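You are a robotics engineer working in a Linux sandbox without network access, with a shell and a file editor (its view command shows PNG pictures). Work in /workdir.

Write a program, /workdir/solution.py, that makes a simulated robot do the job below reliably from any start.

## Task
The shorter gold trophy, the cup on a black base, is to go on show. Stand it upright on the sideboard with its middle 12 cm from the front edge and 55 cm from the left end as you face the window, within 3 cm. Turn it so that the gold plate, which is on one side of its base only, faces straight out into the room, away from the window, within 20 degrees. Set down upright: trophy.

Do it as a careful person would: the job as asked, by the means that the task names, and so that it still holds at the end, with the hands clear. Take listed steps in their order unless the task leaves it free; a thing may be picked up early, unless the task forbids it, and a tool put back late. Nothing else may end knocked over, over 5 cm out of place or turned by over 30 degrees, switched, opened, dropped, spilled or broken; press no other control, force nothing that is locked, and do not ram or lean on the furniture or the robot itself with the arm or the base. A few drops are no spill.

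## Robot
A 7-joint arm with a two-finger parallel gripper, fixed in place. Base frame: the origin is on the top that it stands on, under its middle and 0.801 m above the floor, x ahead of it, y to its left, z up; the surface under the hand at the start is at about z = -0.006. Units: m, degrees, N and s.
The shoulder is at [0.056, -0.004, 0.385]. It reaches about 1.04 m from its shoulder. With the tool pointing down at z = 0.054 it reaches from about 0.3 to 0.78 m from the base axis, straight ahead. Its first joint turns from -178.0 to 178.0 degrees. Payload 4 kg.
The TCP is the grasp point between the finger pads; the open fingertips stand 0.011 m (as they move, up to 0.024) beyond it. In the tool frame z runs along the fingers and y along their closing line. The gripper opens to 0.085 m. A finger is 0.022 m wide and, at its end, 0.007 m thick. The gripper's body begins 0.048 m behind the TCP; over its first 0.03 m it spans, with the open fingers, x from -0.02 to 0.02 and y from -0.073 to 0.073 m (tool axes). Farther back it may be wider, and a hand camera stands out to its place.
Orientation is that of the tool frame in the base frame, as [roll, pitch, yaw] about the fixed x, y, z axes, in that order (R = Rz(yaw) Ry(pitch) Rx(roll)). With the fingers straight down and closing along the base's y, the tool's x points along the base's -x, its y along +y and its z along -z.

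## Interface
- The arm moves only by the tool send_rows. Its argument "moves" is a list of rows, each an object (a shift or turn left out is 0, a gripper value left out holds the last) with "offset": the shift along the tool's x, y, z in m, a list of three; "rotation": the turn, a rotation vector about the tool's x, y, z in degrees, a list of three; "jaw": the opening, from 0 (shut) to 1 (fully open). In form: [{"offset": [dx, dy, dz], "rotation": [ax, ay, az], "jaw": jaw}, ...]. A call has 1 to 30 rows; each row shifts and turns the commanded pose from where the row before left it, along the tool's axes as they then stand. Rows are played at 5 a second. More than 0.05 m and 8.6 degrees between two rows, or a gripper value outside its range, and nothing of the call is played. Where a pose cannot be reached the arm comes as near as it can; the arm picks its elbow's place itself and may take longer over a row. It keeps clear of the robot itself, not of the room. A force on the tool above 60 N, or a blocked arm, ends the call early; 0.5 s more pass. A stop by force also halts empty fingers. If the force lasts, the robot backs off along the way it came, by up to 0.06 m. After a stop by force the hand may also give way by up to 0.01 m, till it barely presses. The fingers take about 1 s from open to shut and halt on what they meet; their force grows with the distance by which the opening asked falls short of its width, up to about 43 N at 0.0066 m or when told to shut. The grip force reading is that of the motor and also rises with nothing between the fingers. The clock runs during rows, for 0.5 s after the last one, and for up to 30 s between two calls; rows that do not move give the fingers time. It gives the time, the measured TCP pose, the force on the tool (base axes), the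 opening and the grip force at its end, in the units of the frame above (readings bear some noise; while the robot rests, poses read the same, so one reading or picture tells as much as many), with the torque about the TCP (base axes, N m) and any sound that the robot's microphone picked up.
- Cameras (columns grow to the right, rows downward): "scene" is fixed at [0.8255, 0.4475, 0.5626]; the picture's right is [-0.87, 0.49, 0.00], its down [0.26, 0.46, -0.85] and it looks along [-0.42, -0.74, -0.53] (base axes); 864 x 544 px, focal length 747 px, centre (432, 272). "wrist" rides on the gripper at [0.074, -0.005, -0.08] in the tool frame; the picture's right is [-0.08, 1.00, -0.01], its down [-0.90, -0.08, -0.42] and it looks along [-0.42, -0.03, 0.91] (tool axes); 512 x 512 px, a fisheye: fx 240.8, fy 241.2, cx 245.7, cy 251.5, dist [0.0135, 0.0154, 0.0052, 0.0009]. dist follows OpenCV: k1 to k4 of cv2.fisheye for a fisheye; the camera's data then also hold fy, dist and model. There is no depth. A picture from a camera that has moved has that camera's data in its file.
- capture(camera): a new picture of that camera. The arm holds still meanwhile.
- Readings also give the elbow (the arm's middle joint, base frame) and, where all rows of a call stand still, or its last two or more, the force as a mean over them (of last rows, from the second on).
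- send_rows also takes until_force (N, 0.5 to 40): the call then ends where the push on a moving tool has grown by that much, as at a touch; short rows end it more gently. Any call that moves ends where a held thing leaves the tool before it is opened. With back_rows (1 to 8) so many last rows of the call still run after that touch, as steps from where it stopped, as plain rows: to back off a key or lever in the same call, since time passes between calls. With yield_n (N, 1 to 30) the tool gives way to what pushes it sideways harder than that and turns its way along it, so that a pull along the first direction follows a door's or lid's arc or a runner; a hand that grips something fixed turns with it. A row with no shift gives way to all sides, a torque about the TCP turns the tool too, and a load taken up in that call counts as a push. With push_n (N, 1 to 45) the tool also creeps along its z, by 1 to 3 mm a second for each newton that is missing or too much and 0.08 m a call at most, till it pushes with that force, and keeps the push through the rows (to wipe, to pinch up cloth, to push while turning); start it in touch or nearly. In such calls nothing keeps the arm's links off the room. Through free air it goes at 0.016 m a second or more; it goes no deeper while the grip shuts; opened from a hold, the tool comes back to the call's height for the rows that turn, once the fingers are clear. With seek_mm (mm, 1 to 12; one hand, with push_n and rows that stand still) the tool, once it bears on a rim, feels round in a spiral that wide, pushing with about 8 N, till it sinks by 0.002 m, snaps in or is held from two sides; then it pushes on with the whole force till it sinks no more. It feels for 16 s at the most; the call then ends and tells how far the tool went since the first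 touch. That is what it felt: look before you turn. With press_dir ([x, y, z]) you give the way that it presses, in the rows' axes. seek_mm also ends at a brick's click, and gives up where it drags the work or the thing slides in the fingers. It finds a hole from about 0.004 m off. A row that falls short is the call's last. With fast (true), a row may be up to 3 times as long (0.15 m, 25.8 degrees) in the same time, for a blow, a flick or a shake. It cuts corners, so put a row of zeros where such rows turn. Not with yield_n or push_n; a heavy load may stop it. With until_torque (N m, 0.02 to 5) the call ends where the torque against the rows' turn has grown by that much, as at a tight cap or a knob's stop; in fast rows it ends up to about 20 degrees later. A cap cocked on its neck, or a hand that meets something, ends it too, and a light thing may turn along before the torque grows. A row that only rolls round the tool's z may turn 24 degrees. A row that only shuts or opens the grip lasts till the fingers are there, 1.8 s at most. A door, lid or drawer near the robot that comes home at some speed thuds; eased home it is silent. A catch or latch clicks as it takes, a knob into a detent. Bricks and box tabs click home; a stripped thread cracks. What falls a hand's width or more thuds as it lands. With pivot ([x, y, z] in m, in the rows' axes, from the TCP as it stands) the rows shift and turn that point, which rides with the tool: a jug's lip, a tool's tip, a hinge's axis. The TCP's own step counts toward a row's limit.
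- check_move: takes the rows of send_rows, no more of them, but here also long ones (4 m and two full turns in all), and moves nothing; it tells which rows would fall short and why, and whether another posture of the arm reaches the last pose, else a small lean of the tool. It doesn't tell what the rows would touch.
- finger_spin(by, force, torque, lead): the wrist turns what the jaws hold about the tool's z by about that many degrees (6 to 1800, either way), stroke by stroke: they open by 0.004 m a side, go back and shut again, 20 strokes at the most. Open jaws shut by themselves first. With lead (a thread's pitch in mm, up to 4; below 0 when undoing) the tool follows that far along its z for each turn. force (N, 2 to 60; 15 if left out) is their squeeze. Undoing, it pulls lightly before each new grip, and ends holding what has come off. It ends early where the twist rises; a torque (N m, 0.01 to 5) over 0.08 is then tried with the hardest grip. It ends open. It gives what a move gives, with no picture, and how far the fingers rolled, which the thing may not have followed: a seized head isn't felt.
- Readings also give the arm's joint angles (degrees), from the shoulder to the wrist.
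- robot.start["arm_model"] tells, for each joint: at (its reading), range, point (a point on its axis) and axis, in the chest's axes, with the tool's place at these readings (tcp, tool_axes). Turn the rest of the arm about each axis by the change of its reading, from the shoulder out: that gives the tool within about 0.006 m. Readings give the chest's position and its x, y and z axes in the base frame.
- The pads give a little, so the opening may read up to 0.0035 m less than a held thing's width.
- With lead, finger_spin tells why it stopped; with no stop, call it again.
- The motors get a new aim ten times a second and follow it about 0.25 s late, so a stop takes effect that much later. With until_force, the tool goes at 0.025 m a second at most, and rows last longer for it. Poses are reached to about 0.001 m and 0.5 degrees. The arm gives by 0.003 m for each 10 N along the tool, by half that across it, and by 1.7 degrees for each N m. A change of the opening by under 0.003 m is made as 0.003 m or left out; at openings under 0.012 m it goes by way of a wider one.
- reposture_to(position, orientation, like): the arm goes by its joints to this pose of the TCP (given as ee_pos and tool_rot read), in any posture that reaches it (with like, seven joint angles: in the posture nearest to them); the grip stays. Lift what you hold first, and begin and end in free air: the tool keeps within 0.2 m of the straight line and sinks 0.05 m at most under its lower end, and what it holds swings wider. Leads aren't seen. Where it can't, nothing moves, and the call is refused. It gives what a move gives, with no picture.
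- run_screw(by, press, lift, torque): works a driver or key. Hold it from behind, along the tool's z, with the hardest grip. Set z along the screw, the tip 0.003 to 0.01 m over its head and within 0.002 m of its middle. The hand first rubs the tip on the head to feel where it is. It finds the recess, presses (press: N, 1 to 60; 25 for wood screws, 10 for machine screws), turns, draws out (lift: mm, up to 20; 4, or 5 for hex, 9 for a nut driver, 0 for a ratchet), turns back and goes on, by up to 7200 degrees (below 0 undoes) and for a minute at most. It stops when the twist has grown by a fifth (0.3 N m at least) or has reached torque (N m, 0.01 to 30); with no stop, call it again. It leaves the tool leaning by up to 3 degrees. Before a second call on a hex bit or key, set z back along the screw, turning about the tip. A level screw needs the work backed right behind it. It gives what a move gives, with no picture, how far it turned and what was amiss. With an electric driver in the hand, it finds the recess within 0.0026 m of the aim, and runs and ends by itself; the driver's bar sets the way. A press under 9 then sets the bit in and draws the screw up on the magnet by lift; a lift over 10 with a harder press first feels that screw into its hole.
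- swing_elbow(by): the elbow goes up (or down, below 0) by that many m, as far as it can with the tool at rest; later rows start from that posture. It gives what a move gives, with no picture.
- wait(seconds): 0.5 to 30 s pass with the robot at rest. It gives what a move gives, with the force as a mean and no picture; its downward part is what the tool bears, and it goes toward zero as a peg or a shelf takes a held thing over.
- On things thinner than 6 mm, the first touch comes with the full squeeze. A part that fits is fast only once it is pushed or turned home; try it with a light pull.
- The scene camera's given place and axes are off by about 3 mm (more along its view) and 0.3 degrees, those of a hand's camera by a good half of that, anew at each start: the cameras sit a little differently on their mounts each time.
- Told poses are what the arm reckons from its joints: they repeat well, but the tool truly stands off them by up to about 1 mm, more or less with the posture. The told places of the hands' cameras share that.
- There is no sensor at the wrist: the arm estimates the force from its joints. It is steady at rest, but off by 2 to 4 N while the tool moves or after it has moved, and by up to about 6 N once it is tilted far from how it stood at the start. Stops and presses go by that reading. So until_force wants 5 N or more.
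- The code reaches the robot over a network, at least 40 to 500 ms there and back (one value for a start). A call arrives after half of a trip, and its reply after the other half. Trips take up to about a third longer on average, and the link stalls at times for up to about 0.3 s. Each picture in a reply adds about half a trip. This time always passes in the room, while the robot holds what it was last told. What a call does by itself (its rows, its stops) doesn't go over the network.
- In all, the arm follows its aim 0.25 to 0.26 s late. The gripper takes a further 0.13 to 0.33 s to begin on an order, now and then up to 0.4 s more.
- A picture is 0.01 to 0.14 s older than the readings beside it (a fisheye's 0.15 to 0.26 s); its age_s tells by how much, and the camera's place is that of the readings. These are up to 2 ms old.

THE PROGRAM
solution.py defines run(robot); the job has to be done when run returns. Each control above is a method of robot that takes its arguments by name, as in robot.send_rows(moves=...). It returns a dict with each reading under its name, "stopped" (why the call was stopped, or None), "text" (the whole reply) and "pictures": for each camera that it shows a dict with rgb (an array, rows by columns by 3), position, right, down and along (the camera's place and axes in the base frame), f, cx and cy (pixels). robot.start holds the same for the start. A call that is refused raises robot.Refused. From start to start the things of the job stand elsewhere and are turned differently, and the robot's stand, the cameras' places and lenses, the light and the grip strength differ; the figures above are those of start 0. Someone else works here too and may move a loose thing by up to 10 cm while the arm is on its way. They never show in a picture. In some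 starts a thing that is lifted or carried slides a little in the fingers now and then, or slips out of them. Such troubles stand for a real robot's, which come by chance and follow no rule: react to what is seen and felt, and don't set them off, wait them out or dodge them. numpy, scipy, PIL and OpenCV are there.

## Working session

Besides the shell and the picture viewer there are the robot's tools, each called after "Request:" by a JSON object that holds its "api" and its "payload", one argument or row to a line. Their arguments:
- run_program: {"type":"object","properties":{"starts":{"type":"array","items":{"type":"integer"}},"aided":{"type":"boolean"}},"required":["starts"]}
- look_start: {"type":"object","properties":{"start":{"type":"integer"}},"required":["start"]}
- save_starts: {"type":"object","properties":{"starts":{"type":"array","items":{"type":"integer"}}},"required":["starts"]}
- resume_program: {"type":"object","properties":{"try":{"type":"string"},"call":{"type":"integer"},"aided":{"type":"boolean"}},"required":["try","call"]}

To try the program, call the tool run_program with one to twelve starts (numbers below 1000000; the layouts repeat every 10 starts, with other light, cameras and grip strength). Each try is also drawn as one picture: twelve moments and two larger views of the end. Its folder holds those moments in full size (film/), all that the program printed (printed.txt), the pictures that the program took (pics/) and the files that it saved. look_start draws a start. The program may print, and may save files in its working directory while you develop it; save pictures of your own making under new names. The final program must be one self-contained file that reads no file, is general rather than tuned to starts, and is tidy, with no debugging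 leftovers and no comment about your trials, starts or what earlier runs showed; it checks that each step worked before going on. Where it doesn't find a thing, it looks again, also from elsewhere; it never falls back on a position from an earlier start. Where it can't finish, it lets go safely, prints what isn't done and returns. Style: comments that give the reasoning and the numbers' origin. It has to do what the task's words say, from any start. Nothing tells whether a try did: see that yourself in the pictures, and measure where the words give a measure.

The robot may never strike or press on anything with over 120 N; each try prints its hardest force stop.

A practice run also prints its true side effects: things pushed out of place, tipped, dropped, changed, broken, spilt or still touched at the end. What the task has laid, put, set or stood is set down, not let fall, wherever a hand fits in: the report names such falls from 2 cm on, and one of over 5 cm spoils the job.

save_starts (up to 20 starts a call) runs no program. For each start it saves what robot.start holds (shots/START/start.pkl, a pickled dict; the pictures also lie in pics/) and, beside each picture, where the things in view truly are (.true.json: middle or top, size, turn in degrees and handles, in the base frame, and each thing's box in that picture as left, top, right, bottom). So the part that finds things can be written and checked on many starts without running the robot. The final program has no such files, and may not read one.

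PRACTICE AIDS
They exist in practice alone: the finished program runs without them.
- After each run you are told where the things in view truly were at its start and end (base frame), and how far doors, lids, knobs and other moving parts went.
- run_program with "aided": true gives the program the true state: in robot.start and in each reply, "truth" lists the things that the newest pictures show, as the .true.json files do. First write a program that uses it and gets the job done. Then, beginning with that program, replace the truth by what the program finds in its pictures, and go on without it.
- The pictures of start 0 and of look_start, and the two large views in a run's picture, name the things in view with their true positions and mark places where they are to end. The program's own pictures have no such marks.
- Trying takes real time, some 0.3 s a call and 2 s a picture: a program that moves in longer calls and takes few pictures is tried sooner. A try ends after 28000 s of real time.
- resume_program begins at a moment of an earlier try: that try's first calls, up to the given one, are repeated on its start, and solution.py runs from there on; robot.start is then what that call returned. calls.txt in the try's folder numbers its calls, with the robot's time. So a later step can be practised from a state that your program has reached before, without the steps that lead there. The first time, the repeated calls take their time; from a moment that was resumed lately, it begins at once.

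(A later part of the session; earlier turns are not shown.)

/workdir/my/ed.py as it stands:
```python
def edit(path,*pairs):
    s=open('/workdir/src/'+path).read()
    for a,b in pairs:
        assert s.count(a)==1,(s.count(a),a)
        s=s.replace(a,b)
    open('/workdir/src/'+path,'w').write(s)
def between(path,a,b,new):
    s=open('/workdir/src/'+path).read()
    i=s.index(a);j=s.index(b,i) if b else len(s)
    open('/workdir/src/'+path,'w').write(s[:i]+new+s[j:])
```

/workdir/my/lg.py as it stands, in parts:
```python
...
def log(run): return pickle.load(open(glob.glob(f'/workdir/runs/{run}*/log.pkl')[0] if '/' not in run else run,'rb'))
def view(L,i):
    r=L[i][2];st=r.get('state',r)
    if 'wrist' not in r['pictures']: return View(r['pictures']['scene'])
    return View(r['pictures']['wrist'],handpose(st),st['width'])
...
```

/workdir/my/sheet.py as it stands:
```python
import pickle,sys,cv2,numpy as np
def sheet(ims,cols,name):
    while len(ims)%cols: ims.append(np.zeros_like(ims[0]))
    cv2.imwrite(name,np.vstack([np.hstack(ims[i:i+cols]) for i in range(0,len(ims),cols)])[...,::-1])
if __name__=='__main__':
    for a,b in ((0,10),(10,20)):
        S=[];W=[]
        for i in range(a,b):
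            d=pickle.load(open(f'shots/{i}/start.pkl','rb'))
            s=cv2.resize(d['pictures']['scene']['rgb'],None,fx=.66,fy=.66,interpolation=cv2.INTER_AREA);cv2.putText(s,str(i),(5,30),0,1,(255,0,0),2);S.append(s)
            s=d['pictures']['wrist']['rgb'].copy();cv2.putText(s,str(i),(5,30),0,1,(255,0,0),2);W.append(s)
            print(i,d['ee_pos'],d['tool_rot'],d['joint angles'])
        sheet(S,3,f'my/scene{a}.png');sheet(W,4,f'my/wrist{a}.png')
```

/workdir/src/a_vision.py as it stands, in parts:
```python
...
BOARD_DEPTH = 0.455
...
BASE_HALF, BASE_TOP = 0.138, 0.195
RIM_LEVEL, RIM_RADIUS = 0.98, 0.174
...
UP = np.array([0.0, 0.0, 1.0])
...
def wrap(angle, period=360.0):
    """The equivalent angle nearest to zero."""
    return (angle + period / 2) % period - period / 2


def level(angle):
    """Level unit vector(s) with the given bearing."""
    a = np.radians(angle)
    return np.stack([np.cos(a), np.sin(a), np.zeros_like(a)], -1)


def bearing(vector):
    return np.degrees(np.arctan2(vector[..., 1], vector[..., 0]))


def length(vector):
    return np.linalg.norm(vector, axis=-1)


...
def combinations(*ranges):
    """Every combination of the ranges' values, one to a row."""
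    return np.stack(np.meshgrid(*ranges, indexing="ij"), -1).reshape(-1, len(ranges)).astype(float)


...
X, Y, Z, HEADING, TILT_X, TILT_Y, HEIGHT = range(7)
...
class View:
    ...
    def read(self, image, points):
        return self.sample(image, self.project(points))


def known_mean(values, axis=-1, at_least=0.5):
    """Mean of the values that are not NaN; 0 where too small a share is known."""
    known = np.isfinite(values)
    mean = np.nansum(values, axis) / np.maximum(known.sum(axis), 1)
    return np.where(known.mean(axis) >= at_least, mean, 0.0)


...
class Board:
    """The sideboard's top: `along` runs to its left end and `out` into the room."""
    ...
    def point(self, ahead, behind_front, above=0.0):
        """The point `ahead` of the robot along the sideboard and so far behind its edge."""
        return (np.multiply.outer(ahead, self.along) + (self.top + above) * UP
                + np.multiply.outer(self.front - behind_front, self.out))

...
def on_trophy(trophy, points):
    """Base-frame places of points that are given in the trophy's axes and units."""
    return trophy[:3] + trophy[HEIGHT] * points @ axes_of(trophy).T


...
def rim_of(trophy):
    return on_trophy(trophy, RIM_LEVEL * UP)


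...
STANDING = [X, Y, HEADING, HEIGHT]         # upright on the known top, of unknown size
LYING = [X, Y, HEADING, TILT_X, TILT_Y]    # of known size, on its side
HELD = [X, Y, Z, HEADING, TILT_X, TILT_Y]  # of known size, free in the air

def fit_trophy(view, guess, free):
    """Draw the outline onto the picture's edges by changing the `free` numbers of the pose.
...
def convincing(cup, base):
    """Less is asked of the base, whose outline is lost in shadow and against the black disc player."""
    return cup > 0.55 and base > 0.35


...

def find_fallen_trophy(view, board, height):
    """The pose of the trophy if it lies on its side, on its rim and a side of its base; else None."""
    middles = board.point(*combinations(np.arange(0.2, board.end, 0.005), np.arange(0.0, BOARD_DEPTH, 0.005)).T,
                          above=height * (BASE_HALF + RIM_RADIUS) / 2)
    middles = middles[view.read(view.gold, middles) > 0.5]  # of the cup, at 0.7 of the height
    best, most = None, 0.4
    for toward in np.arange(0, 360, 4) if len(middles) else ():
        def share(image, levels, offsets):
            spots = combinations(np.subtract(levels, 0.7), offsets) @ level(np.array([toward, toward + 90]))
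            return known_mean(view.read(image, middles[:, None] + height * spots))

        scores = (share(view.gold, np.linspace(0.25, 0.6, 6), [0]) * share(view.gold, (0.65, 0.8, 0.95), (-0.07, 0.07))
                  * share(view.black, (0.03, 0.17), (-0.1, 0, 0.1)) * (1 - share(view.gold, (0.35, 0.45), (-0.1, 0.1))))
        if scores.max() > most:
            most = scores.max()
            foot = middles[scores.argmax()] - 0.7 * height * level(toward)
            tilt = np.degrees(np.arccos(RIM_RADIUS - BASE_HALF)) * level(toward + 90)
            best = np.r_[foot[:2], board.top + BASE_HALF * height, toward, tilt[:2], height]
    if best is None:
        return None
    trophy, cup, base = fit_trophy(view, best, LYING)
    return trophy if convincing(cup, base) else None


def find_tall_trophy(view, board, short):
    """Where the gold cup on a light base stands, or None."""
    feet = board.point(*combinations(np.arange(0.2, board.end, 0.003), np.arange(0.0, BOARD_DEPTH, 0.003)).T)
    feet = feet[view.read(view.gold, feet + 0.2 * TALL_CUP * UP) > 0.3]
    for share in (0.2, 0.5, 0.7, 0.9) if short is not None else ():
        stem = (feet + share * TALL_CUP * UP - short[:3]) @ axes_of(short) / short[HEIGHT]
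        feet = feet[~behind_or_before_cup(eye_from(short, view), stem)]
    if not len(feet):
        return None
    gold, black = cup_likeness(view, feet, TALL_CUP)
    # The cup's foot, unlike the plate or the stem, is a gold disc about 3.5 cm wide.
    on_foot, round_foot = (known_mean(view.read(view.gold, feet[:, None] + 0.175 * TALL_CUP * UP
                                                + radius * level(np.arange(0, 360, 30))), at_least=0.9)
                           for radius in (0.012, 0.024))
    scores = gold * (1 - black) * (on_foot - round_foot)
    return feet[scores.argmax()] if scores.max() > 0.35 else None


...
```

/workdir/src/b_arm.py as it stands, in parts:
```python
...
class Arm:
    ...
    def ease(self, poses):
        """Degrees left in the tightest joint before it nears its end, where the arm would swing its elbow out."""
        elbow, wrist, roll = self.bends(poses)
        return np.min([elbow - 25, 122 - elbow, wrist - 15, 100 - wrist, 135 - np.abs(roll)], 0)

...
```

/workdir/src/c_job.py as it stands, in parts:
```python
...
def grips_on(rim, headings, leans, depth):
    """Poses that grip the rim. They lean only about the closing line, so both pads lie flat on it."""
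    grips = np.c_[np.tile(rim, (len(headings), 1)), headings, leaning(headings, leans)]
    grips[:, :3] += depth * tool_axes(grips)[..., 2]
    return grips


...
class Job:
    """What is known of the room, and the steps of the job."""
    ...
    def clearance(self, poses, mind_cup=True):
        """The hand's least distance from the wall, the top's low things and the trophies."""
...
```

```bash
cd /workdir && cat src/c_job.py
```

```text
# ------------------------------------------------------------------- the job

# Balls (x, y, z, radius in the tool frame) that hold the open fingers, the body and
# wrist, and the two cameras, from the robot's description and its pictures.
HAND_BALLS = np.array(
    [(0, side * y, z, r) for side in (1, -1)
     for y, z, r in ((0.047, 0.0, 0.017), (0.055, -0.03, 0.024), (0.05, -0.065, 0.028))]
    + [(0, 0, z, r) for z, r in ((-0.095, 0.047), (-0.14, 0.06), (-0.2, 0.05), (-0.26, 0.06), (-0.31, 0.07))]
    + [(0.085, 0, -0.1, 0.033), (0.055, 0.025, -0.16, 0.035), (0.055, -0.025, -0.16, 0.035)])

LOW_HEIGHT = 0.07              # a little more than the disc player's height
OVERHEAD = TALL_HEIGHT + 0.05  # a TCP height at which the hand clears everything on the top
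GRIP_DEPTH = 0.011  # the rim sits this far behind the TCP, in the upper part of the pads
PAD_END = 0.017     # the pads end about this far beyond the TCP at the rim's width
SQUEEZE = 0.004     # short of the rim's width: about 20 N, for a trophy that weighs 3 N
HOVER = 0.065       # over the grip: the fingertips then clear the rim by over 3 cm
LIFT = 0.015        # the top is flat and bare, so the tall cup needs no more air under it


def raised(poses, by):
    return poses + by * np.eye(np.shape(poses)[-1])[Z]


def leaning(toward, lean):
    """The tilt that swings the fingers by `lean` degrees toward the bearing `toward`."""
    return level(toward - 90)[..., :2] * np.asarray(lean)[..., None]


def grips_on(rim, headings, leans, depth):
    """Poses that grip the rim. They lean only about the closing line, so both pads lie flat on it."""
    grips = np.c_[np.tile(rim, (len(headings), 1)), headings, leaning(headings, leans)]
    grips[:, :3] += depth * tool_axes(grips)[..., 2]
    return grips


def carried(hand, trophy, places):
    """The hand's poses that bring the trophy, held as it is now, to the poses `places`."""
    turns = axes_of(places) @ axes_of(trophy).T
    return np.array([pose_of(place[:3] + turn @ (hand[:3] - trophy[:3]), turn @ axes_of(hand),
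                             hand[HEADING] + place[HEADING] - trophy[HEADING])
                     for place, turn in zip(places, turns)])


class Job:
    """What is known of the room, and the steps of the job."""

    def __init__(self, robot):
        self.robot, self.arm = robot, Arm(robot)
        self.board = None
        self.low_things = np.zeros((0, 3))
        self.tall = None          # foot of the taller trophy
        self.trophy = None        # pose of the shorter one
        self.plate = np.zeros(4)  # evidence for the plate on each side of its base
        self.at_cup = False       # the fingers are round the cup

    # What the pictures tell

    def note(self, view, precise=True):
        """Take in a picture; tells whether it shows the trophy standing on the top."""
        seen = find_trophy(view, self.board.top)
        tall = find_tall_trophy(view, self.board, seen if seen is not None else self.trophy)
        if tall is not None:
            self.tall = tall
        if seen is None:
            return False
        unmoved = False
        if self.trophy is not None:
            turned = wrap(seen[HEADING] - self.trophy[HEADING], 90)
            seen[HEADING] = self.trophy[HEADING] + turned
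            # The cameras agree to about 1 cm and 7 degrees; beyond that, someone has moved it.
            unmoved = length(seen[:2] - self.trophy[:2]) < 0.018 and abs(turned) < 12
        self.plate = self.plate * unmoved + plate_evidence(view, seen)
        if precise or not unmoved:
            self.trophy = seen
        return True

    def open_sides(self):
        """The sides of the base that may still bear the plate."""
        sides = np.flatnonzero(self.plate > (0.5 if self.plate.max() > 0.5 else -0.7))
        return sides if len(sides) else np.arange(4)

    def turns_needed(self):
        """The turn that faces each of the open sides to the room."""
        return wrap(self.board.heading + 90 - self.trophy[HEADING] - 90 * self.open_sides())

    def off_goal(self):
        return length((self.trophy[:3] - self.board.goal())[:2])

    def on_show(self):
        return (self.plate.max() > 0.5 and self.off_goal() < PLACE_TOLERANCE
                and np.abs(self.turns_needed()).max() < TURN_TOLERANCE)

    # Getting about

    def clearance(self, poses, mind_cup=True):
        """The hand's least distance from the wall, the top's low things and the trophies."""
        balls = poses[..., None, :3] + HAND_BALLS[:, :3] @ np.swapaxes(tool_axes(poses), -1, -2)

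        def from_cylinder(foot, radius, height):
            aside, above = length((balls - foot)[..., :2]) - radius, balls[..., Z] - foot[Z] - height
            return np.hypot(np.maximum(aside, 0), np.maximum(above, 0))

        over_top = balls[..., Z] - self.board.top
        gaps = [BOARD_DEPTH - self.board.behind_front(balls), over_top]
        if len(self.low_things) and over_top.min() < 2 * LOW_HEIGHT:
            aside = cKDTree(self.low_things[:, :2]).query(balls[..., :2])[0]
            gaps.append(np.hypot(aside, np.maximum(over_top - LOW_HEIGHT, 0)))
        if self.tall is not None:
            gaps.append(from_cylinder(self.tall, TALL_RADIUS, TALL_HEIGHT))
        if mind_cup and self.trophy is not None:
            gaps.append(from_cylinder(self.trophy[:3], RIM_RADIUS * self.trophy[HEIGHT], self.trophy[HEIGHT]))
        return (np.min(gaps, 0) - HAND_BALLS[:, 3]).min(-1)

    def strain(self, poses):
        """The cost of handling the cup in these poses: 1 mm less room counts like 1.5 degrees more lean."""
        gap, ease = self.clearance(poses, mind_cup=False).min(), self.arm.ease(poses).min()
        return np.inf if gap < 0.006 or ease < 0 else 1500 * max(0.035 - gap, 0) + max(10 - ease, 0)

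    def overlook(self, ahead, behind_front, lean):
        """A pose high over the top from which the camera looks along it."""
        heading = self.board.heading
        return np.r_[self.board.point(ahead, behind_front, OVERHEAD), heading, leaning(heading, lean)]

    def go_to(self, end):
        """Take the shortest of a few routes that keeps clear of everything."""
        start = self.arm.pose
        ways_round = [np.r_[shift, 0, 0, 0] for shift in (0.06 * UP, 0.1 * self.board.out + 0.04 * UP,
                                                          0.04 * UP - 0.1 * self.board.along)]
        routes = [[start, *leave, *middle, *arrive, end]
                  for leave in [[]] + [[start + shift] for shift in ways_round]
                  for middle in ([], [self.overlook(0.55, 0.1, 20)])
                  for arrive in [[]] + [[end + shift] for shift in ways_round]]
        ends = np.array([start, end])
        least_gap = min(0.025, self.clearance(ends).min() - 0.003)
        least_ease = min(0, self.arm.ease(ends).min()) - 3
        for route in sorted(routes, key=lambda r: length(np.diff(r, axis=0)[:, :3]).sum() + 0.02 * len(r)):
            way = np.concatenate([np.linspace(a, b, 30) for a, b in zip(route, route[1:])])
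            if self.clearance(way).min() > least_gap and self.arm.ease(way).min() > least_ease:
                return self.arm.travel(*route[1:])
        raise CannotFinish("there is no clear way for the hand")

    # Measuring the sideboard

    def survey(self):
        room = View(self.robot.start["pictures"]["scene"])
        # The robot stands on the narrow top, right of the work. So of the room's four
        # directions, the one nearest to where the fixed camera looks leads to the left end.
        watched = room.origin - room.axes[:, 2] * (room.origin[Z] - 0.1) / room.axes[Z, 2]
        toward_work = bearing(watched)
        self.board = Board(toward_work + wrap(room_heading([room, self.arm.first_view]) - toward_work, 90))

        # The hand may start close to the window. It comes over the robot's own line
        # first, and only there swings its cameras round.
        start, first = self.arm.pose, self.overlook(0.55, 0.0, 30)
        roll = np.clip(self.arm.bends(start)[2], -110, 110)
        self.arm.travel(np.r_[self.board.point(0.48, 0.0, OVERHEAD), self.board.heading + roll, 0, 0], first)

        views, fitted = [], None
        # Places as (ahead, behind the front edge, lean), far apart for a good cross bearing.
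        places = [(0.55, 0.03, 30), (0.8, 0.1, 45), (0.62, 0.28, 35), (0.9, 0.04, 50), (0.7, 0.18, 30), (0.85, 0.2, 50)]
        while fitted is None:
            views.append(self.arm.look())
            edge = np.concatenate([front_points(view, self.board) for view in views])
            if len(edge):
                self.board.front = np.median(edge @ self.board.out)
                fitted = fit_board(views, self.board) if len(views) >= 4 else None
            if fitted is None:
                if not places:
                    raise CannotFinish("the sideboard's front edge and left end were not found")
                ahead, behind_front, lean = places.pop(0)
                self.arm.travel(self.overlook(ahead, behind_front if len(edge) else 0.0, lean))
        self.board = fitted
        self.low_things = low_obstacles(views, self.board)
        self.note(room, precise=False)
        for view in [self.arm.first_view] + views:
            self.note(view)

    # Looking the trophy over

    def viewpoint(self, sides, used):
        """A pose that shows as many of these sides of the base as can be, unlike the `used` ones."""
        trophy = self.trophy
        around, distance, height, swivel, lean = combinations(
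            np.arange(0, 360, 15), (0.08, 0.14, 0.2), (0.06, 0.12), np.arange(-180, 180, 30), (0, 12, 24, 36, 48)).T
        places = trophy[:3] + level(around) * distance[:, None] + np.outer(trophy[HEIGHT] + height, UP)
        radial = bearing(places - self.arm.shoulder)
        poses = np.c_[places, radial + wrap(around + swivel - radial), leaning(radial, lean)]
        poses = poses[(self.arm.ease(poses) > 3) & (self.clearance(poses) > 0.035)]
        hull = np.concatenate([0.25 * level(np.arange(0, 360, 45)) + share * UP for share in (0, 0.4, 0.7, 1.03)])
        poses = poses[self.arm.would_see(poses, on_trophy(trophy, hull))]
        if not len(poses):
            return None
        eyes = self.arm.eyes(poses)
        # Reckoned for a coarser lens, so that a good pose has some sharpness to spare.
        worth = sum(legibility(eyes, 0.85 * self.arm.first_view.lens["f"], trophy, side) for side in sides)
        for eye in used:
            worth[length(eyes - eye) < 0.07] = 0
        effort = length(poses[:, :3] - self.arm.pose[:3]) + np.abs(poses[:, HEADING] - self.arm.pose[HEADING]) / 400
        best = np.argmax(worth - 0.2 * effort)
        return poses[best] if worth[best] > 0.4 else None

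    def search(self):
        """Find the trophy afresh, from here, with the fixed camera or from high over the top."""
        for place in (None, (0.55, 0.15, 25), (0.72, 0.03, 30), (0.5, 0.28, 10), (0.6, -0.1, 20), (0.7, 0.2, 30)):
            if place:
                self.go_to(self.overlook(*place))
            view = self.arm.look()
            if self.note(view) or self.note(self.arm.look_from_room(), precise=False):
                return
            if self.trophy is not None:
                fallen = find_fallen_trophy(view, self.board, self.trophy[HEIGHT])
                if fallen is not None and self.stand_up(fallen) and self.note(self.arm.look()):
                    return
        raise CannotFinish("no gold cup on a black base is seen standing on the sideboard")

    def inspect(self, expected_sides=None):
        """Look round the base till the plate's side is known, or no other side can be seen.

        Three bare sides are enough to plan with, but the job counts as done only once
        the plate itself has been seen.
        """
        used = []
        for _ in range(5):
            sides = self.open_sides()
            seems_done = self.off_goal() < PLACE_TOLERANCE and np.abs(self.turns_needed()).min() < TURN_TOLERANCE
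            if len(sides) == 1 and (self.plate.max() > 0.5 or not seems_done):
                return
            pose = self.viewpoint(sides if used or expected_sides is None else expected_sides, used)
            if pose is None:
                return
            self.go_to(pose)
            used.append(self.arm.eyes(pose))
            self.search()

    # Planning the grip and the carry

    def track(self, turn):
        """Upright poses of the trophy from where it is to the goal, bowed round what is in the way."""
        start = np.r_[self.trophy[:2], self.board.top]
        way = self.board.goal() - start
        share = np.linspace(0, 1, 13)
        things = self.low_things
        if self.tall is not None:
            things = np.r_[things, self.tall + TALL_RADIUS * level(np.arange(0, 360, 20))]

        def room(line):
            gaps = np.minimum(self.board.behind_front(line), BOARD_DEPTH - self.board.behind_front(line))
            if len(things):
                gaps = np.minimum(gaps, cKDTree(things).query(line)[0])
            # The base's corners sweep 4 cm; 3 cm beyond that is room enough.
            return -(np.minimum(gaps - 0.07, 0) ** 2).sum()

        line = max((start + np.outer(share, way) + np.outer(bow * np.sin(np.pi * share), np.cross(UP, unit(way)))
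                    for bow in (0, 0.03, -0.03, 0.06, -0.06, 0.12, -0.12)), key=room)
        # Most of the turn comes late, once the hand has left the wall and the other trophy.
        return np.c_[line, self.trophy[HEADING] + turn * share ** 2, np.zeros((len(share), 2))]

    def plan_grip(self):
        """The pose in which to take the cup, and the turn to give it.

        Where no grip allows the whole turn, part of it is left for a second grip.
        """
        rim = rim_of(self.trophy)
        roll, lean = combinations(np.arange(-130, 131, 10), np.arange(-45, 46, 5)).T
        grips = grips_on(rim, bearing(rim - self.arm.shoulder) + roll, lean, GRIP_DEPTH)
        options = []
        for whole in self.turns_needed():
            for turn in (whole, whole - 360 * np.sign(whole), whole / 2, 0.0, 90.0, -90.0):
                left_over = abs(wrap(whole - turn))
                options.append((turn, raised(self.track(turn), LIFT), (40 + 0.1 * left_over) * (left_over > 1)))
        best, least = None, np.inf
        for grip, tilt in zip(grips, np.abs(lean)):
            reaching = self.strain(np.linspace(grip, raised(grip, HOVER), 3))
            for turn, track, penalty in options:
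                cost = tilt + 0.04 * abs(turn) + penalty
                if cost + reaching < least:
                    cost += max(reaching, self.strain(carried(grip, self.trophy, track)))
                    if cost < least:
                        best, least = (grip, turn), cost
        if best is None:
            raise CannotFinish("the trophy stands where the hand cannot take it safely")
        return best

    # Handling

    def close_on_rim(self):
        """The jaws are asked for little less than the rim's width: told to shut, they could shoot a slipping cup out."""
        self.arm.set_opening(2 * RIM_RADIUS * self.trophy[HEIGHT] - SQUEEZE)
        return self.grips_rim()

    def grips_rim(self):
        width_fits = abs(self.arm.opening - 2 * RIM_RADIUS * self.trophy[HEIGHT]) < 0.006
        return width_fits and self.arm.reading["grip_force"] > 5

    def take(self, grip):
        """Come down over the cup and grip its rim; False if it is not, or no longer, there."""
        planned = self.trophy
        self.go_to(raised(grip, HOVER))
        # The second look is taken with the fingertips just over the rim.
        for height in (0.035, 0.0):
            if not self.note(self.arm.look()):
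                return False
            shift = rim_of(self.trophy) - rim_of(planned)
            if length(shift) > 0.015 or abs(self.trophy[HEADING] - planned[HEADING]) > 12:
                return False
            self.at_cup = True
            if not self.arm.feel_toward(raised(grip, height) + np.r_[shift, 0, 0, 0]):
                return False
        return self.close_on_rim()

    def see_held(self):
        """Measure how the trophy hangs in the hand; False if it is not felt and seen there."""
        if not self.grips_rim():
            return False
        view, expected, most = self.arm.look(), self.trophy, 0.0
        closing_line = tool_axes(self.arm.pose)[:, 1]
        # It may have slid down, or swung about the line between the pads.
        for swing, slide in itertools.product((0, 4, -4, 8, -8, 12, -12, 16, -16, 21, -21, 26, -26), (0, 0.012)):
            axes = Rotation.from_rotvec(swing * closing_line, degrees=True).as_matrix() @ axes_of(expected)
            foot = rim_of(expected) - slide * UP - RIM_LEVEL * expected[HEIGHT] * axes[:, 2]
            seen, cup, base = fit_trophy(view, np.r_[pose_of(foot, axes, expected[HEADING]), expected[HEIGHT]], HELD)
            if convincing(cup, base) and cup + base > most:
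                self.trophy, most = seen, cup + base
            if most > 1.7:
                break
        return most > 0

    def move_held(self, places):
        """Bring the held trophy through these poses and look at it; False if that went wrong."""
        hand, trophy = self.arm.pose, self.trophy
        # The hand takes out a tilt by leaning. Where it has no room for that, the cup swings back by its weight.
        for held in (trophy, upright_under(rim_of(trophy), trophy[HEADING], trophy[HEIGHT])):
            stations = carried(hand, held, places)
            if self.clearance(stations, mind_cup=False).min() > 0 and self.arm.ease(stations).min() > -8:
                arrived = self.arm.glide(stations)
                self.trophy = np.r_[carried(held, hand, self.arm.pose[None])[0], trophy[HEIGHT]]
                return self.see_held() and arrived
        return False

    def hangs_crooked(self):
        return length(self.trophy[[TILT_X, TILT_Y]]) > 4

    def carry(self, turn):
        """Lift the cup and take it to the goal in stages of about 8 cm or 80 degrees.

        It stops early, to be set down and gripped anew, once it hangs crooked or
        has slid so far that it could leave the pads before it met the top.
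        """
        track = raised(self.track(turn), LIFT)
        progress = np.cumsum(length(np.diff(track[:, :3], axis=0)) / 0.08 + np.abs(np.diff(track[:, HEADING])) / 80)
        for stage in [track[:1]] + np.split(track[1:], np.flatnonzero(np.diff(progress // 1)) + 1):
            if not self.move_held(stage) or self.hangs_crooked():
                return
            hand = self.arm.pose
            if (rim_of(self.trophy) - hand[:3]) @ tool_axes(hand)[:, 2] > PAD_END - LIFT:
                return

    def set_down(self):
        """Right the held cup over its base, and lower it till the top is felt to bear it."""
        for _ in range(3):
            if self.grips_rim() and self.hangs_crooked():
                self.move_held(np.r_[self.trophy[:2], self.board.top + LIFT / 2, self.trophy[HEADING], 0, 0][None])
        corners = on_trophy(self.trophy, combinations([-BASE_HALF, BASE_HALF], [-BASE_HALF, BASE_HALF], [0]))
        touching = raised(self.arm.pose, min(self.board.top - corners[:, Z].min(), 0))
        for _ in range(3):
            if not self.grips_rim():
                return
            touched = not self.arm.feel_toward(raised(touching, -0.01), step=0.0015, force=5)
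            # The force reading wanders by up to 4 N, so a stop well above the top is tried again.
            if not touched or self.arm.pose[Z] < touching[Z] + 0.004:
                return

    def let_go(self):
        """Set down what is held, open, and take the hand up clear of the cup."""
        if not self.at_cup:
            return
        self.set_down()
        self.arm.set_opening(FULL_OPENING)
        self.trophy[[Z, TILT_X, TILT_Y]] = self.board.top, 0, 0
        hand = self.arm.pose
        self.arm.follow(straight(hand, raised(hand, rim_of(self.trophy)[Z] - GRIP_DEPTH + HOVER - hand[Z]), step=0.012))
        self.at_cup = False

    def plan_raising(self, fallen):
        """The hand's poses along the arc on which a fallen cup's rim rises about the edge of its base."""
        rim, edge = rim_of(fallen), np.r_[fallen[:2], self.board.top]
        toward, radial = bearing(rim - edge), bearing(rim - self.arm.shoulder)
        angles = np.linspace(0, length(fallen[[TILT_X, TILT_Y]]), 13)
        arc = edge + Rotation.from_rotvec(np.outer(angles, level(toward - 90)), degrees=True).apply(rim - edge)
        headings, leans = combinations(radial + wrap(toward - radial + np.array([0, 180])), np.arange(-40, 41, 5)).T
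        # A shallow grip keeps the fingertips off the top.
        ways = grips_on(rim, headings, leans, 0.004)[:, None] + np.c_[arc - rim, np.zeros_like(arc)]
        costs = np.abs(leans) + [self.strain(np.r_[way, raised(way[:1], 2 * HOVER)]) for way in ways]
        if np.isinf(costs.min()):
            raise CannotFinish("the trophy lies where the hand cannot raise it safely")
        return ways[costs.argmin()]

    def stand_up(self, fallen):
        """Raise a fallen trophy by its rim, which turns between the pads; False if it was not gripped."""
        self.trophy[Z] = self.board.top + LOW_HEIGHT - self.trophy[HEIGHT]  # no longer a tall obstacle
        self.go_to(raised(self.plan_raising(fallen)[0], 2 * HOVER))
        fallen = find_fallen_trophy(self.arm.look(), self.board, fallen[HEIGHT])
        if fallen is None:
            return False
        way = self.plan_raising(fallen)
        self.go_to(raised(way[0], HOVER))
        self.at_cup, self.plate = True, np.zeros(4)
        gripped = self.arm.feel_toward(way[0]) and self.close_on_rim()
        if gripped:
            self.arm.glide(way[1:])
            self.trophy = upright_under(rim_of(fallen) + self.arm.pose[:3] - way[0, :3],
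                                        bearing(rim_of(fallen) - fallen[:3]), fallen[HEIGHT])
            self.see_held()
        self.let_go()
        return gripped

    def do(self):
        self.survey()
        if self.trophy is None:
            self.search()
        self.inspect()
        for _ in range(15):
            if self.on_show():
                return
            grip, turn = self.plan_grip()
            final_heading = self.trophy[HEADING] + turn
            if self.take(grip):
                self.carry(final_heading - self.trophy[HEADING])
            self.let_go()
            self.search()
            sides = self.open_sides()
            if self.off_goal() < PLACE_TOLERANCE:
                self.plate[:] = 0  # the result is judged by new pictures alone
            self.inspect(sides)
        if not self.on_show():
            raise CannotFinish("the trophy is still not in its place with the plate to the room")


def run(robot):
    job = Job(robot)
    try:
        job.do()
    except (CannotFinish, robot.Refused) as trouble:
        print(f"Not done, the trophy is not on show: {trouble}.")
        job.let_go()
        return
    place = job.trophy[:3]
    print(f"Done: the trophy stands {100 * job.board.behind_front(place):.1f} cm from the front edge and "
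          f"{100 * (job.board.end - place @ job.board.along):.1f} cm from the left end, "
          f"its plate {abs(job.turns_needed()[0]):.0f} degrees from straight out.")
```

```bash
cd /workdir && cat src/dev.py src/topple.py src/stress.py my/build.sh my/lg.py my/sum.py my/ed.py my/part.sh; ls runs
```

```text
# ---- development wrapper (not part of the final program)
import pickle, traceback
np.set_printoptions(precision=4, suppress=True, linewidth=200)
_run = run
class Spy:
    def __init__(s, robot):
        s._r = robot; s.start = robot.start; s.Refused = robot.Refused; s.log = [('start', {}, robot.start)]; s.state = robot.start
    def __getattr__(s, name):
        def call(**kw):
            r = getattr(s._r, name)(**kw)
            t = [x for x in r.get('truth', []) if x['name'] == 'trophy' and x['size'][2] < .25]
            t = (t[0]['centre'], t[0]['yaw'], t[0]['tilt'], t[0]['foot_top_z']) if t else ''
            if name == 'capture':
                r['state'] = {k: v for k, v in s.state.items() if k != 'pictures'}
                print(len(s.log), 'cap', kw['camera'], t)
            else:
                s.state = r
                extra = [(k, r[k]) for k in r if k not in s.start and not k.startswith(('joints allow', 'mean force', 'stopped', 'truth'))]
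                print(len(s.log), name, len(kw.get('moves', [])), r['time_s'], r['ee_pos'], np.round(r['joint angles']).astype(int), 'F', r['ft_force'], r['width'], r['grip_force'], (r['stopped'] or '')[:90], extra or '', t)
            s.log.append((name, kw, r))
            return r
        return call
def _wrap(cls, name, show):
    f = getattr(cls, name)
    def g(self, *a, **k):
        r = f(self, *a, **k); print('   >', name, show(self, r)); return r
    setattr(cls, name, g)
_wrap(Job, 'note', lambda j, r: f'{r} {j.trophy} plate {j.plate.round(2)} tall {j.tall}')
_wrap(Job, 'see_held', lambda j, r: f'{r} {j.trophy} rim {(on_trophy(j.trophy, RIM_LEVEL * UP) - j.arm.pose[:3]) @ tool_axes(j.arm.pose)}')
_wrap(Job, 'survey', lambda j, r: f'heading {j.board.heading:.2f} front {j.board.front:.4f} end {j.board.end:.4f} top {j.board.top:.4f} goal {j.board.goal()} low {len(j.low_things)}')
_wrap(Job, 'plan_grip', lambda j, r: f'{r} gap {j.clearance(r[0], False):.3f}')
_wrap(Job, 'stand_up', lambda j, r: f'{r}')
_wrap(Job, 'plan_raising', lambda j, r: f'{r[0]}')
_wrap(Arm, 'travel', lambda a, r: f'bends {np.round(a.bends(a.pose))}')
def run(robot):
    spy = Spy(robot)
    try:
        _run(spy)
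    except Exception:
        print(traceback.format_exc())
    pickle.dump(spy.log, open('log.pkl', 'wb'))
    print(' \n' * 1400)

def _run(robot):
    rng = np.random.default_rng(int(abs(robot.start['ee_pos'][0]) * 1e4))
    job = Job(robot); job.survey(); job.survey = lambda: None
    b = job.board; real_goal = b.goal; real_turns = job.turns_needed
    for e in range(2):
        try:
            g = b.point(b.end - rng.uniform(.62, .7), rng.uniform(.15, .28))
            b.goal = lambda: g
            job.turns_needed = lambda: np.array([rng.uniform(-90, 90)])
            for k in range(40):
                grip, turn = job.plan_grip()
                end = carried(grip, job.trophy, job.track(turn))[-1]
                H = job.trophy[HEIGHT]; good = None
                for d in rng.permutation([0, 180]):
                    toward = end[HEADING] + d
                    edge = g + BASE_HALF * H * level(toward); rim = g + RIM_LEVEL * H * UP
                    arc = edge + Rotation.from_rotvec(np.outer(np.linspace(0, 80, 13), level(toward + 90)), degrees=True).apply(rim - edge)
                    way = end + np.c_[arc - rim, np.zeros_like(arc)]
                    if np.isfinite(job.strain(way)) and b.behind_front(arc[-1]) > .04: good = way
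                if good is not None: break
            job.take(grip); job.carry(turn); job.set_down()
            job.arm.glide(good[1:] - good[0] + job.arm.pose); job.arm.set_opening(FULL_OPENING); job.let_go()
            b.goal = real_goal; job.turns_needed = real_turns
            print('EPISODE', e)
            job.search(); job.do(); print('EPISODE ok')
        except CannotFinish as t:
            print('EPISODE failed', t); job.let_go(); return

EPISODES = 6
def _run(robot):
    rng = np.random.default_rng(int(abs(robot.start['ee_pos'][0]) * 1e4) + SEED)
    job = Job(robot); job.survey(); job.survey = lambda: None
    b = job.board; real_goal = b.goal; real_turns = job.turns_needed
    for e in range(EPISODES):
        if e % 2 == 0:
            while True:
                g = b.point(b.end - rng.uniform(.42, .88), rng.uniform(.05, .40))
                if length(g - job.tall) > .13 and length(job.low_things - g).min() > .06: break
            off = rng.choice([0, 90, 180, 270]) + rng.uniform(-45, 45)
            b.goal = lambda: g; job.turns_needed = lambda: wrap(real_turns() + off)
            job.on_show = lambda: job.off_goal() < .03
        else:
            b.goal = real_goal; job.turns_needed = real_turns; del job.on_show
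            job.go_to(job.overlook(.62, .28, 35)); job.trophy = None; job.plate[:] = 0
        print('EPISODE', e, b.end - b.goal() @ b.along, b.behind_front(b.goal()))
        try:
            job.do(); print('EPISODE ok')
        except CannotFinish as t:
            print('EPISODE failed', t); job.let_go()
            if 'no gold' in str(t) or 'stopped' in str(t): return
SEED = 0
cd /workdir; cat src/a_vision.py src/b_arm.py src/c_job.py > src/core.py
if [ "$1" = dev ]; then cat src/core.py src/dev.py $2 > solution.py; else cp src/core.py solution.py; fi
python3 -c "import solution"
import sys,pickle,glob;sys.path[:0]=['/workdir/my','/workdir/src']
from core import *
import core
from sheet import sheet
np.set_printoptions(precision=4,suppress=True,linewidth=200)
def handpose(d):
    R=Rotation.from_euler('xyz',d['tool_rot'],degrees=True).as_matrix()
    return pose_of(d['ee_pos'],R*[1,-1,-1],0)
def log(run): return pickle.load(open(glob.glob(f'/workdir/runs/{run}*/log.pkl')[0] if '/' not in run else run,'rb'))
def view(L,i):
    r=L[i][2];st=r.get('state',r)
    if 'wrist' not in r['pictures']: return View(r['pictures']['scene'])
    return View(r['pictures']['wrist'],handpose(st),st['width'])
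def overlay(v,t,size=400,img=None):
    p,_,_,g=outline(eye_from(t,v));px=v.project(on_trophy(t,p))
    c=(px.min(0)+px.max(0))/2;h=(px.max(0)-px.min(0)).max()*.6;s=size/2/h
    im=v.lens['rgb'].copy() if img is None else np.dstack([np.uint8(np.clip(img,0,1)*255)]*3);im[v.usable==0,2]=160
    im=cv2.warpAffine(im,np.array([[s,0,size/2-s*c[0]],[0,s,size/2-s*c[1]]]),(size,size),flags=cv2.INTER_CUBIC)
    for q,k in zip(px,g): cv2.circle(im,tuple(np.int32((q-c)*s+size/2+.5)),1,(255,0,0) if k else (0,255,0),-1)
    return im
import sys,glob,re
for f in sorted(glob.glob(f'/workdir/runs/{sys.argv[1]}_start*/printed.txt'),key=lambda s:int(re.search(r'start(\d+)',s)[1])):
    o=[];last=None;tr=None;held=False
    for l in open(f):
        m=re.search(r'\(\[([-\d.]+), ([-\d.]+), ([-\d.]+)\], ([-\d.]+), (\d+)',l)
        if m:
            t=[float(x) for x in m.groups()]
            g=re.search(r'\] (0\.\d+) ([\d.]+) ',l);h=held
            if g: held=float(g[1])<.08
            if tr and not h and not held and abs(t[0]-tr[0])+abs(t[1]-tr[1])>.01: o.append('MOVED@%s(%.0f,%.0f,%.0f)'%(l.split()[0],1000*(t[0]-tr[0]),1000*(t[1]-tr[1]),t[3]-tr[3]))
            if t[4]>6 and (not tr or tr[4]<=6): o.append('TILT%d@%s'%(t[4],l.split()[0]))
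            tr=t
        if l.startswith('EPISODE ok'): o.append('ok|')
        elif l.startswith(('EPISODE failed','Not done','Traceback','Done')): o.append(l.strip()[:150])
        elif 'stand_up' in l: o.append('STANDUP'+l.split()[-1])
        elif 'plan_grip' in l: o.append('G');last=None
        elif 'see_held' in l:
            r=[float(x) for x in l.split('rim [')[1].strip(' ]\n').split()]
            if 'False' in l[:22]: o.append('held-false(%.0f,%.0f)'%(r[0]*1e3,r[2]*1e3))
            elif r[2]-(last if last is not None else float(sys.argv[2]) if len(sys.argv)>2 else -.010)>.003: o.append('slide(%.0f,%.0f)'%(r[0]*1e3,r[2]*1e3))
            else: o.append('.')
            last=r[2]
        elif 'left the tool' in l: o.append('LEFT@'+l.split()[0])
        elif 'blocked' in l or 'leant' in l or 'out of reach' in l: o.append('BLOCK/REACH@'+l.split()[0])
    print(re.search(r'start(\d+)',f)[1],' '.join(o).replace('. .','..').replace('. .','..'))
def edit(path,*pairs):
    s=open('/workdir/src/'+path).read()
    for a,b in pairs:
        assert s.count(a)==1,(s.count(a),a)
        s=s.replace(a,b)
    open('/workdir/src/'+path,'w').write(s)
def between(path,a,b,new):
    s=open('/workdir/src/'+path).read()
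    i=s.index(a);j=s.index(b,i) if b else len(s)
    open('/workdir/src/'+path,'w').write(s[:i]+new+s[j:])
sed -n "/^$2 /,/^$3 /p" /workdir/runs/$1/printed.txt | grep -v -E " cap |travel" | sed -E 's/\[[ 0-9-]+\] F/F/; s/; the comm[^(]*//; s/the force on the tool changed by as much as was asked/touch /; s/ tall .*//; s/ +/ /g; s/send_rows//' | cut -c1-190; echo
002_start1
003_start0
004_start0
005_start0
005_start3
006_start0
006_start3
006_start8
007_start1
007_start18
007_start2
007_start4
007_start5
007_start6
007_start7
007_start9
008_start18
008_start4
008_start9
009_start10
009_start11
009_start12
009_start18
009_start4
009_start9
010_start10
010_start13
010_start16
```

```bash
cd /workdir && for s in 10 13 16; do grep -v '^ $' runs/010_start$s/printed.txt | tail -12 | cut -c1-220; grep survey runs/010_start$s/printed.txt; echo; done; ls runs/010_start10
```

```text
24 send_rows 30 55.5 [0.7063, 0.0585, 0.0675] [  16   69   27   56  -26   61 -118] F [1.7, 3.9, 10.1] 0.0692 42.8   ([0.66, -0.012, 0.059], 91.0, 67, [-0.013, 0.132])
25 send_rows 7 57.5 [0.7089, 0.061, 0.0553] [  16   70   26   55  -26   60 -118] F [2.0, 1.6, 7.7] 0.0692 43.0   ([0.66, -0.013, 0.053], 97.0, 71, [-0.013, 0.12])
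26 send_rows 6 59.9 [0.7061, 0.0582, 0.0459] [  14   70   24   58  -28   58 -116] F [0.4, -1.1, -1.4] 0.0852 0.0   ([0.656, -0.011, 0.023], 56.0, 88, [-0.012, 0.058])
27 send_rows 6 61.7 [0.7061, 0.0582, 0.0459] [  14   70   24   58  -28   58 -116] F [0.4, -1.0, -1.3] 0.0852 0.0   ([0.656, -0.011, 0.023], 56.0, 88, [-0.012, 0.058])
28 send_rows 20 66.3 [0.7055, 0.0589, 0.2299] [  15   57   28   51  -24   77 -119] F [-0.3, 0.3, -2.4] 0.0852 0.0   ([0.656, -0.011, 0.023], 56.0, 88, [-0.012, 0.058])
EPISODE 0
29 cap wrist ([0.656, -0.011, 0.023], 56.0, 88, [-0.012, 0.058])
   > note False [ 0.5899 -0.0964 -0.0013 72.7297  0.      0.      0.1801] plate [ 0.  -0.3  0.   1. ] tall [ 0.7971 -0.2774 -0.0013]
30 cap scene ([0.656, -0.011, 0.023], 56.0, 88, [-0.012, 0.058])
   > note False [ 0.5899 -0.0964 -0.0013 72.7297  0.      0.      0.1801] plate [ 0.  -0.3  0.   1. ] tall [ 0.7882 -0.2683 -0.0013]
EPISODE failed the trophy lies where the hand cannot raise it safely

   > survey heading -0.61 front 0.1391 end 1.2552 top -0.0013 goal [ 0.7054  0.0116 -0.0013] low 987

26 send_rows 21 57.4 [0.5202, 0.3215, 0.1722] [ 12  46 -27  91  12  36  58] F [-0.2, -0.3, -2.3] 0.0673 18.4 stopped in row 15: the force on the tool changed by as much as was asked; the commanded po  ([0.518, 0.32, 0.09
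27 send_rows 30 64.1 [0.4965, 0.5168, 0.0684] [ 36  65 -20  69  14  36  44] F [-1.6, 0.1, -0.9] 0.0625 0.1 stopped in row 30: the held thing left the tool; the commanded pose is now the measured on  ([0.485, 0.407, 0.03]
28 send_rows 6 67.0 [0.4963, 0.5167, 0.0684] [ 36  65 -20  69  14  36  44] F [0.2, 0.4, -0.9] 0.0853 0.0   ([0.485, 0.407, 0.03], -87.0, 88, [-0.007, 0.067])
29 send_rows 6 68.8 [0.4963, 0.5167, 0.0684] [ 36  65 -20  69  14  36  44] F [0.3, 0.4, -0.9] 0.0853 0.2   ([0.485, 0.407, 0.03], -87.0, 88, [-0.007, 0.067])
30 send_rows 18 73.0 [0.4963, 0.5169, 0.2364] [ 35  52 -23  64  11  54  44] F [0.4, 0.0, -2.6] 0.0853 0.0   ([0.485, 0.407, 0.03], -87.0, 88, [-0.007, 0.067])
EPISODE 0
31 cap wrist ([0.485, 0.407, 0.03], -87.0, 88, [-0.007, 0.067])
   > note False [  0.5166   0.3177  -0.0088 140.0017   0.       0.       0.1947] plate [0.   0.89 0.   0.  ] tall [ 0.7599  0.3357 -0.0088]
32 cap scene ([0.485, 0.407, 0.03], -87.0, 88, [-0.007, 0.067])
   > note False [  0.5166   0.3177  -0.0088 140.0017   0.       0.       0.1947] plate [0.   0.89 0.   0.  ] tall [ 0.7641  0.3355 -0.0088]
EPISODE failed the trophy lies where the hand cannot raise it safely

   > survey heading 42.93 front 0.1423 end 1.2527 top -0.0088 goal [ 0.4993  0.4949 -0.0088] low 838

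EPISODE 0
29 cap wrist ([0.489, 0.368, 0.019], -82.0, 88, [-0.016, 0.055])
   > note False [  0.4894   0.2621  -0.0101 -24.5496   0.       0.       0.1864] plate [ 0. -1.  1.  0.] tall [ 0.7067  0.2836 -0.0101]
30 cap scene ([0.489, 0.368, 0.019], -82.0, 88, [-0.016, 0.055])
   > note False [  0.4894   0.2621  -0.0101 -24.5496   0.       0.       0.1864] plate [ 0. -1.  1.  0.] tall [ 0.7088  0.2814 -0.0101]
   > plan_raising [ 0.4771  0.4573  0.0137 97.8124  0.      0.    ]
31 send_rows 28 79.1 [0.4765, 0.4567, 0.1437] [ 38  58 -20  64  20  60  38] F [0.4, 1.5, -0.2] 0.0853 0.1   ([0.489, 0.368, 0.019], -82.0, 88, [-0.016, 0.055])
32 reposture_to 0 80.6 [0.476, 0.4568, 0.1443] [44 57 -9 65  9 59 45] F [-0.5, -0.3, -1.5] 0.0853 0.0   ([0.489, 0.368, 0.019], -82.0, 88, [-0.016, 0.055])
   > travel bends [65. 59. 50.]
33 cap wrist ([0.489, 0.368, 0.019], -82.0, 88, [-0.016, 0.055])
EPISODE failed the trophy lies where the hand cannot raise it safely

   > survey heading 44.85 front 0.1136 end 1.1638 top -0.0101 goal [ 0.4397  0.4284 -0.0101] low 997

calls.txt
film
film.png
log.pkl
pics
printed.txt
solution.py
```

```bash
cd /workdir && cat > my/t_raise.py <<'E'
from lg import *
class R: pass
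for run,i,B,H in (('010_start10',29,(-.61,.1391,1.2552,-.0013),.1801),('010_start13',31,(42.93,.1423,1.2527,-.0088),.1947),('010_start16',29,(44.85,.1136,1.1638,-.0101),.1864),('010_start16',33,(44.85,.1136,1.1638,-.0101),.1864)):
    L=log(run);r=R();r.start=L[0][2];j=Job(r);j.board=Board(*B)
    v=view(L,i);f=find_fallen_trophy(v,j.board,H);print(run,f,rim_of(f),on_trophy(f,.5*UP),[x['centre'] for x in L[i][2]['truth'] if x['name']=='trophy'])
    rim, edge = rim_of(f), np.r_[f[:2], j.board.top]
    toward, radial = bearing(rim - edge), bearing(rim - j.arm.shoulder)
    angles = np.linspace(0, length(f[[TILT_X, TILT_Y]]), 13)
    arc = edge + Rotation.from_rotvec(np.outer(angles, level(toward - 90)), degrees=True).apply(rim - edge)
    headings, leans = combinations(radial + wrap(toward - radial + np.array([0, 180])), np.arange(-40, 41, 20)).T
    ways = grips_on(rim, headings, leans, 0.004)[:, None] + np.c_[arc - rim, np.zeros_like(arc)]
    print([(int(h-radial),l,round(j.clearance(w,False).min(),4),int(j.arm.ease(w).min())) for h,l,w in zip(headings,leans,ways)])
E
cd my && python3 t_raise.py | sed 's/np.float64//g'
```

```text
010_start10 [  0.6051  -0.086    0.0236  56.0475 -74.4323  50.1928   0.1801] [0.7038 0.0603 0.0242] [ 0.6554 -0.0114  0.0239] [[0.656, -0.011, 0.023], [0.796, -0.277, 0.147]]
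[(50, (-40.0), (0.0055), -25), (50, (-20.0), (0.0048), -2), (50, (0.0), (0.0045), 31), (50, (20.0), (0.0048), 18), (50, (40.0), (-0.0187), 1), (-129, (-40.0), (-0.0187), 22), (-129, (-20.0), (0.0048), 18), (-129, (0.0), (0.0045), 5), (-129, (20.0), (0.0048), -3), (-129, (40.0), (0.0055), -25)]
010_start13 [  0.4902   0.3052   0.0181  93.2241 -91.8803  -4.4401   0.1947] [0.481  0.4957 0.0115] [0.4855 0.4024 0.0147] [[0.485, 0.407, 0.03], [0.758, 0.339, 0.161]]
[(43, (-40.0), (0.0002), -25), (43, (-20.0), (-0.0005), -23), (43, (0.0), (-0.0007), 30), (43, (20.0), (-0.0005), 13), (43, (40.0), (-0.0386), -4), (-136, (-40.0), (-0.0386), 15), (-136, (-20.0), (-0.0005), 13), (-136, (0.0), (-0.0007), -1), (-136, (20.0), (-0.0005), -23), (-136, (40.0), (0.0002), -25)]
010_start16 [  0.5019   0.2763   0.0156  97.8572 -88.4863 -12.1457   0.1864] [0.4771 0.4573 0.0178] [0.4893 0.3686 0.0167] [[0.489, 0.368, 0.019], [0.709, 0.286, 0.146]]
[(50, (-40.0), (0.0078), -25), (50, (-20.0), (0.0071), 13), (50, (0.0), (0.0069), 30), (50, (20.0), (0.0071), 13), (50, (40.0), (-0.0642), -7), (-129, (-40.0), (-0.0642), 21), (-129, (-20.0), (0.0071), 13), (-129, (0.0), (0.0069), 5), (-129, (20.0), (0.0071), -6), (-129, (40.0), (0.0078), -25)]
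010_start16 [  0.5021   0.272    0.0156  97.784  -89.2041 -12.4489   0.1864] [0.4768 0.453  0.0154] [0.4892 0.3644 0.0155] [[0.489, 0.368, 0.019], [0.709, 0.286, 0.146]]
[(50, (-40.0), (0.0054), -25), (50, (-20.0), (0.0047), 15), (50, (0.0), (0.0045), 30), (50, (20.0), (0.0047), 13), (50, (40.0), (-0.0677), -8), (-129, (-40.0), (-0.0677), 21), (-129, (-20.0), (0.0047), 13), (-129, (0.0), (0.0045), 5), (-129, (20.0), (0.0047), -6), (-129, (40.0), (0.0054), -25)]
```

```bash
cd /workdir/my && python3 - <<'E'
from ed import *
between('a_vision.py','def find_fallen_trophy','def find_tall_trophy','''def find_fallen_trophy(view, board, height):
    """The pose of the trophy if it lies on its rim and a side of its base; else None."""
    def lying(foot, toward):
        tilt = np.degrees(np.arccos(RIM_RADIUS - BASE_HALF)) * level(toward + 90)
        return np.r_[foot[:2], board.top + BASE_HALF * height, toward, tilt[:2], height]

    # Places are tried for the middle of the bowl, which is at 0.7 of the height.
    bowls = board.point(*combinations(np.arange(0.2, board.end, 0.005), np.arange(0.0, BOARD_DEPTH, 0.005)).T,
                        above=height * (BASE_HALF + RIM_RADIUS) / 2)
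    bowls = bowls[view.read(view.gold, bowls) > 0.5]
    best, most = None, 0.4
    for toward in np.arange(0, 360, 4) if len(bowls) else ():
        def share(image, levels, offsets):
            spots = combinations(np.subtract(levels, 0.7), offsets) @ level(np.array([toward, toward + 90]))
            return known_mean(view.read(image, bowls[:, None] + height * spots))

        scores = (share(view.gold, np.linspace(0.25, 0.6, 6), [0]) * share(view.gold, (0.65, 0.8, 0.95), (-0.07, 0.07))
                  * share(view.black, (0.03, 0.17), (-0.1, 0, 0.1)) * (1 - share(view.gold, (0.35, 0.45), (-0.1, 0.1))))
        if scores.max() > most:
            best, most = lying(bowls[scores.argmax()] - 0.7 * height * level(toward), toward), scores.max()
    if best is None:
        return None
    # The first fit gives the direction; the second lays the trophy back onto the top.
    best = fit_trophy(view, best, [X, Y, HEADING, TILT_X, TILT_Y])[0]
    trophy, cup, base = fit_trophy(view, lying(best, bearing(rim_of(best) - best[:3])), [X, Y])
    return trophy if convincing(cup, base) else None


''')
edit('a_vision.py',('LYING = [X, Y, HEADING, TILT_X, TILT_Y]    # of known size, on its side\n',''))
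E
cd .. && sh my/build.sh dev src/topple.py && cd my && python3 t_raise.py | sed 's/np.float64//g' | cut -c1-200
```

```text
010_start10 [  0.6052  -0.0858   0.0236  56.0066 -72.9086  49.1653   0.1801] [0.7038 0.0604 0.0299] [ 0.6555 -0.0112  0.0268] [[0.656, -0.011, 0.023], [0.796, -0.277, 0.147]]
[(50, (-40.0), (0.0111), -25), (50, (-20.0), (0.0104), -1), (50, (0.0), (0.0102), 31), (50, (20.0), (0.0104), 18), (50, (40.0), (-0.0184), 1), (-129, (-40.0), (-0.0184), 22), (-129, (-20.0), (0.0104),
010_start13 [  0.4901   0.3067   0.0181  92.7667 -87.8344  -4.2446   0.1947] [0.4809 0.4972 0.0249] [0.4854 0.4039 0.0216] [[0.485, 0.407, 0.03], [0.758, 0.339, 0.161]]
[(43, (-40.0), (0.0137), -25), (43, (-20.0), (0.013), -21), (43, (0.0), (0.0127), 30), (43, (20.0), (0.013), 14), (43, (40.0), (-0.0374), -3), (-136, (-40.0), (-0.0374), 15), (-136, (-20.0), (0.013), 
010_start16 [  0.5019   0.2764   0.0156  97.8156 -87.12   -11.9581   0.1864] [0.4771 0.4572 0.0222] [0.4892 0.3686 0.019 ] [[0.489, 0.368, 0.019], [0.709, 0.286, 0.146]]
[(50, (-40.0), (0.0122), -25), (50, (-20.0), (0.0115), 13), (50, (0.0), (0.0113), 30), (50, (20.0), (0.0093), 13), (50, (40.0), (-0.0642), -6), (-129, (-40.0), (-0.0642), 21), (-129, (-20.0), (0.0093)
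010_start16 [  0.5018   0.2734   0.0156  97.9446 -87.0929 -12.1543   0.1864] [0.4766 0.4542 0.0222] [0.4889 0.3657 0.019 ] [[0.489, 0.368, 0.019], [0.709, 0.286, 0.146]]
[(50, (-40.0), (0.0122), -25), (50, (-20.0), (0.0115), 15), (50, (0.0), (0.0113), 30), (50, (20.0), (0.0071), 13), (50, (40.0), (-0.0665), -7), (-129, (-40.0), (-0.0665), 21), (-129, (-20.0), (0.0071)
```

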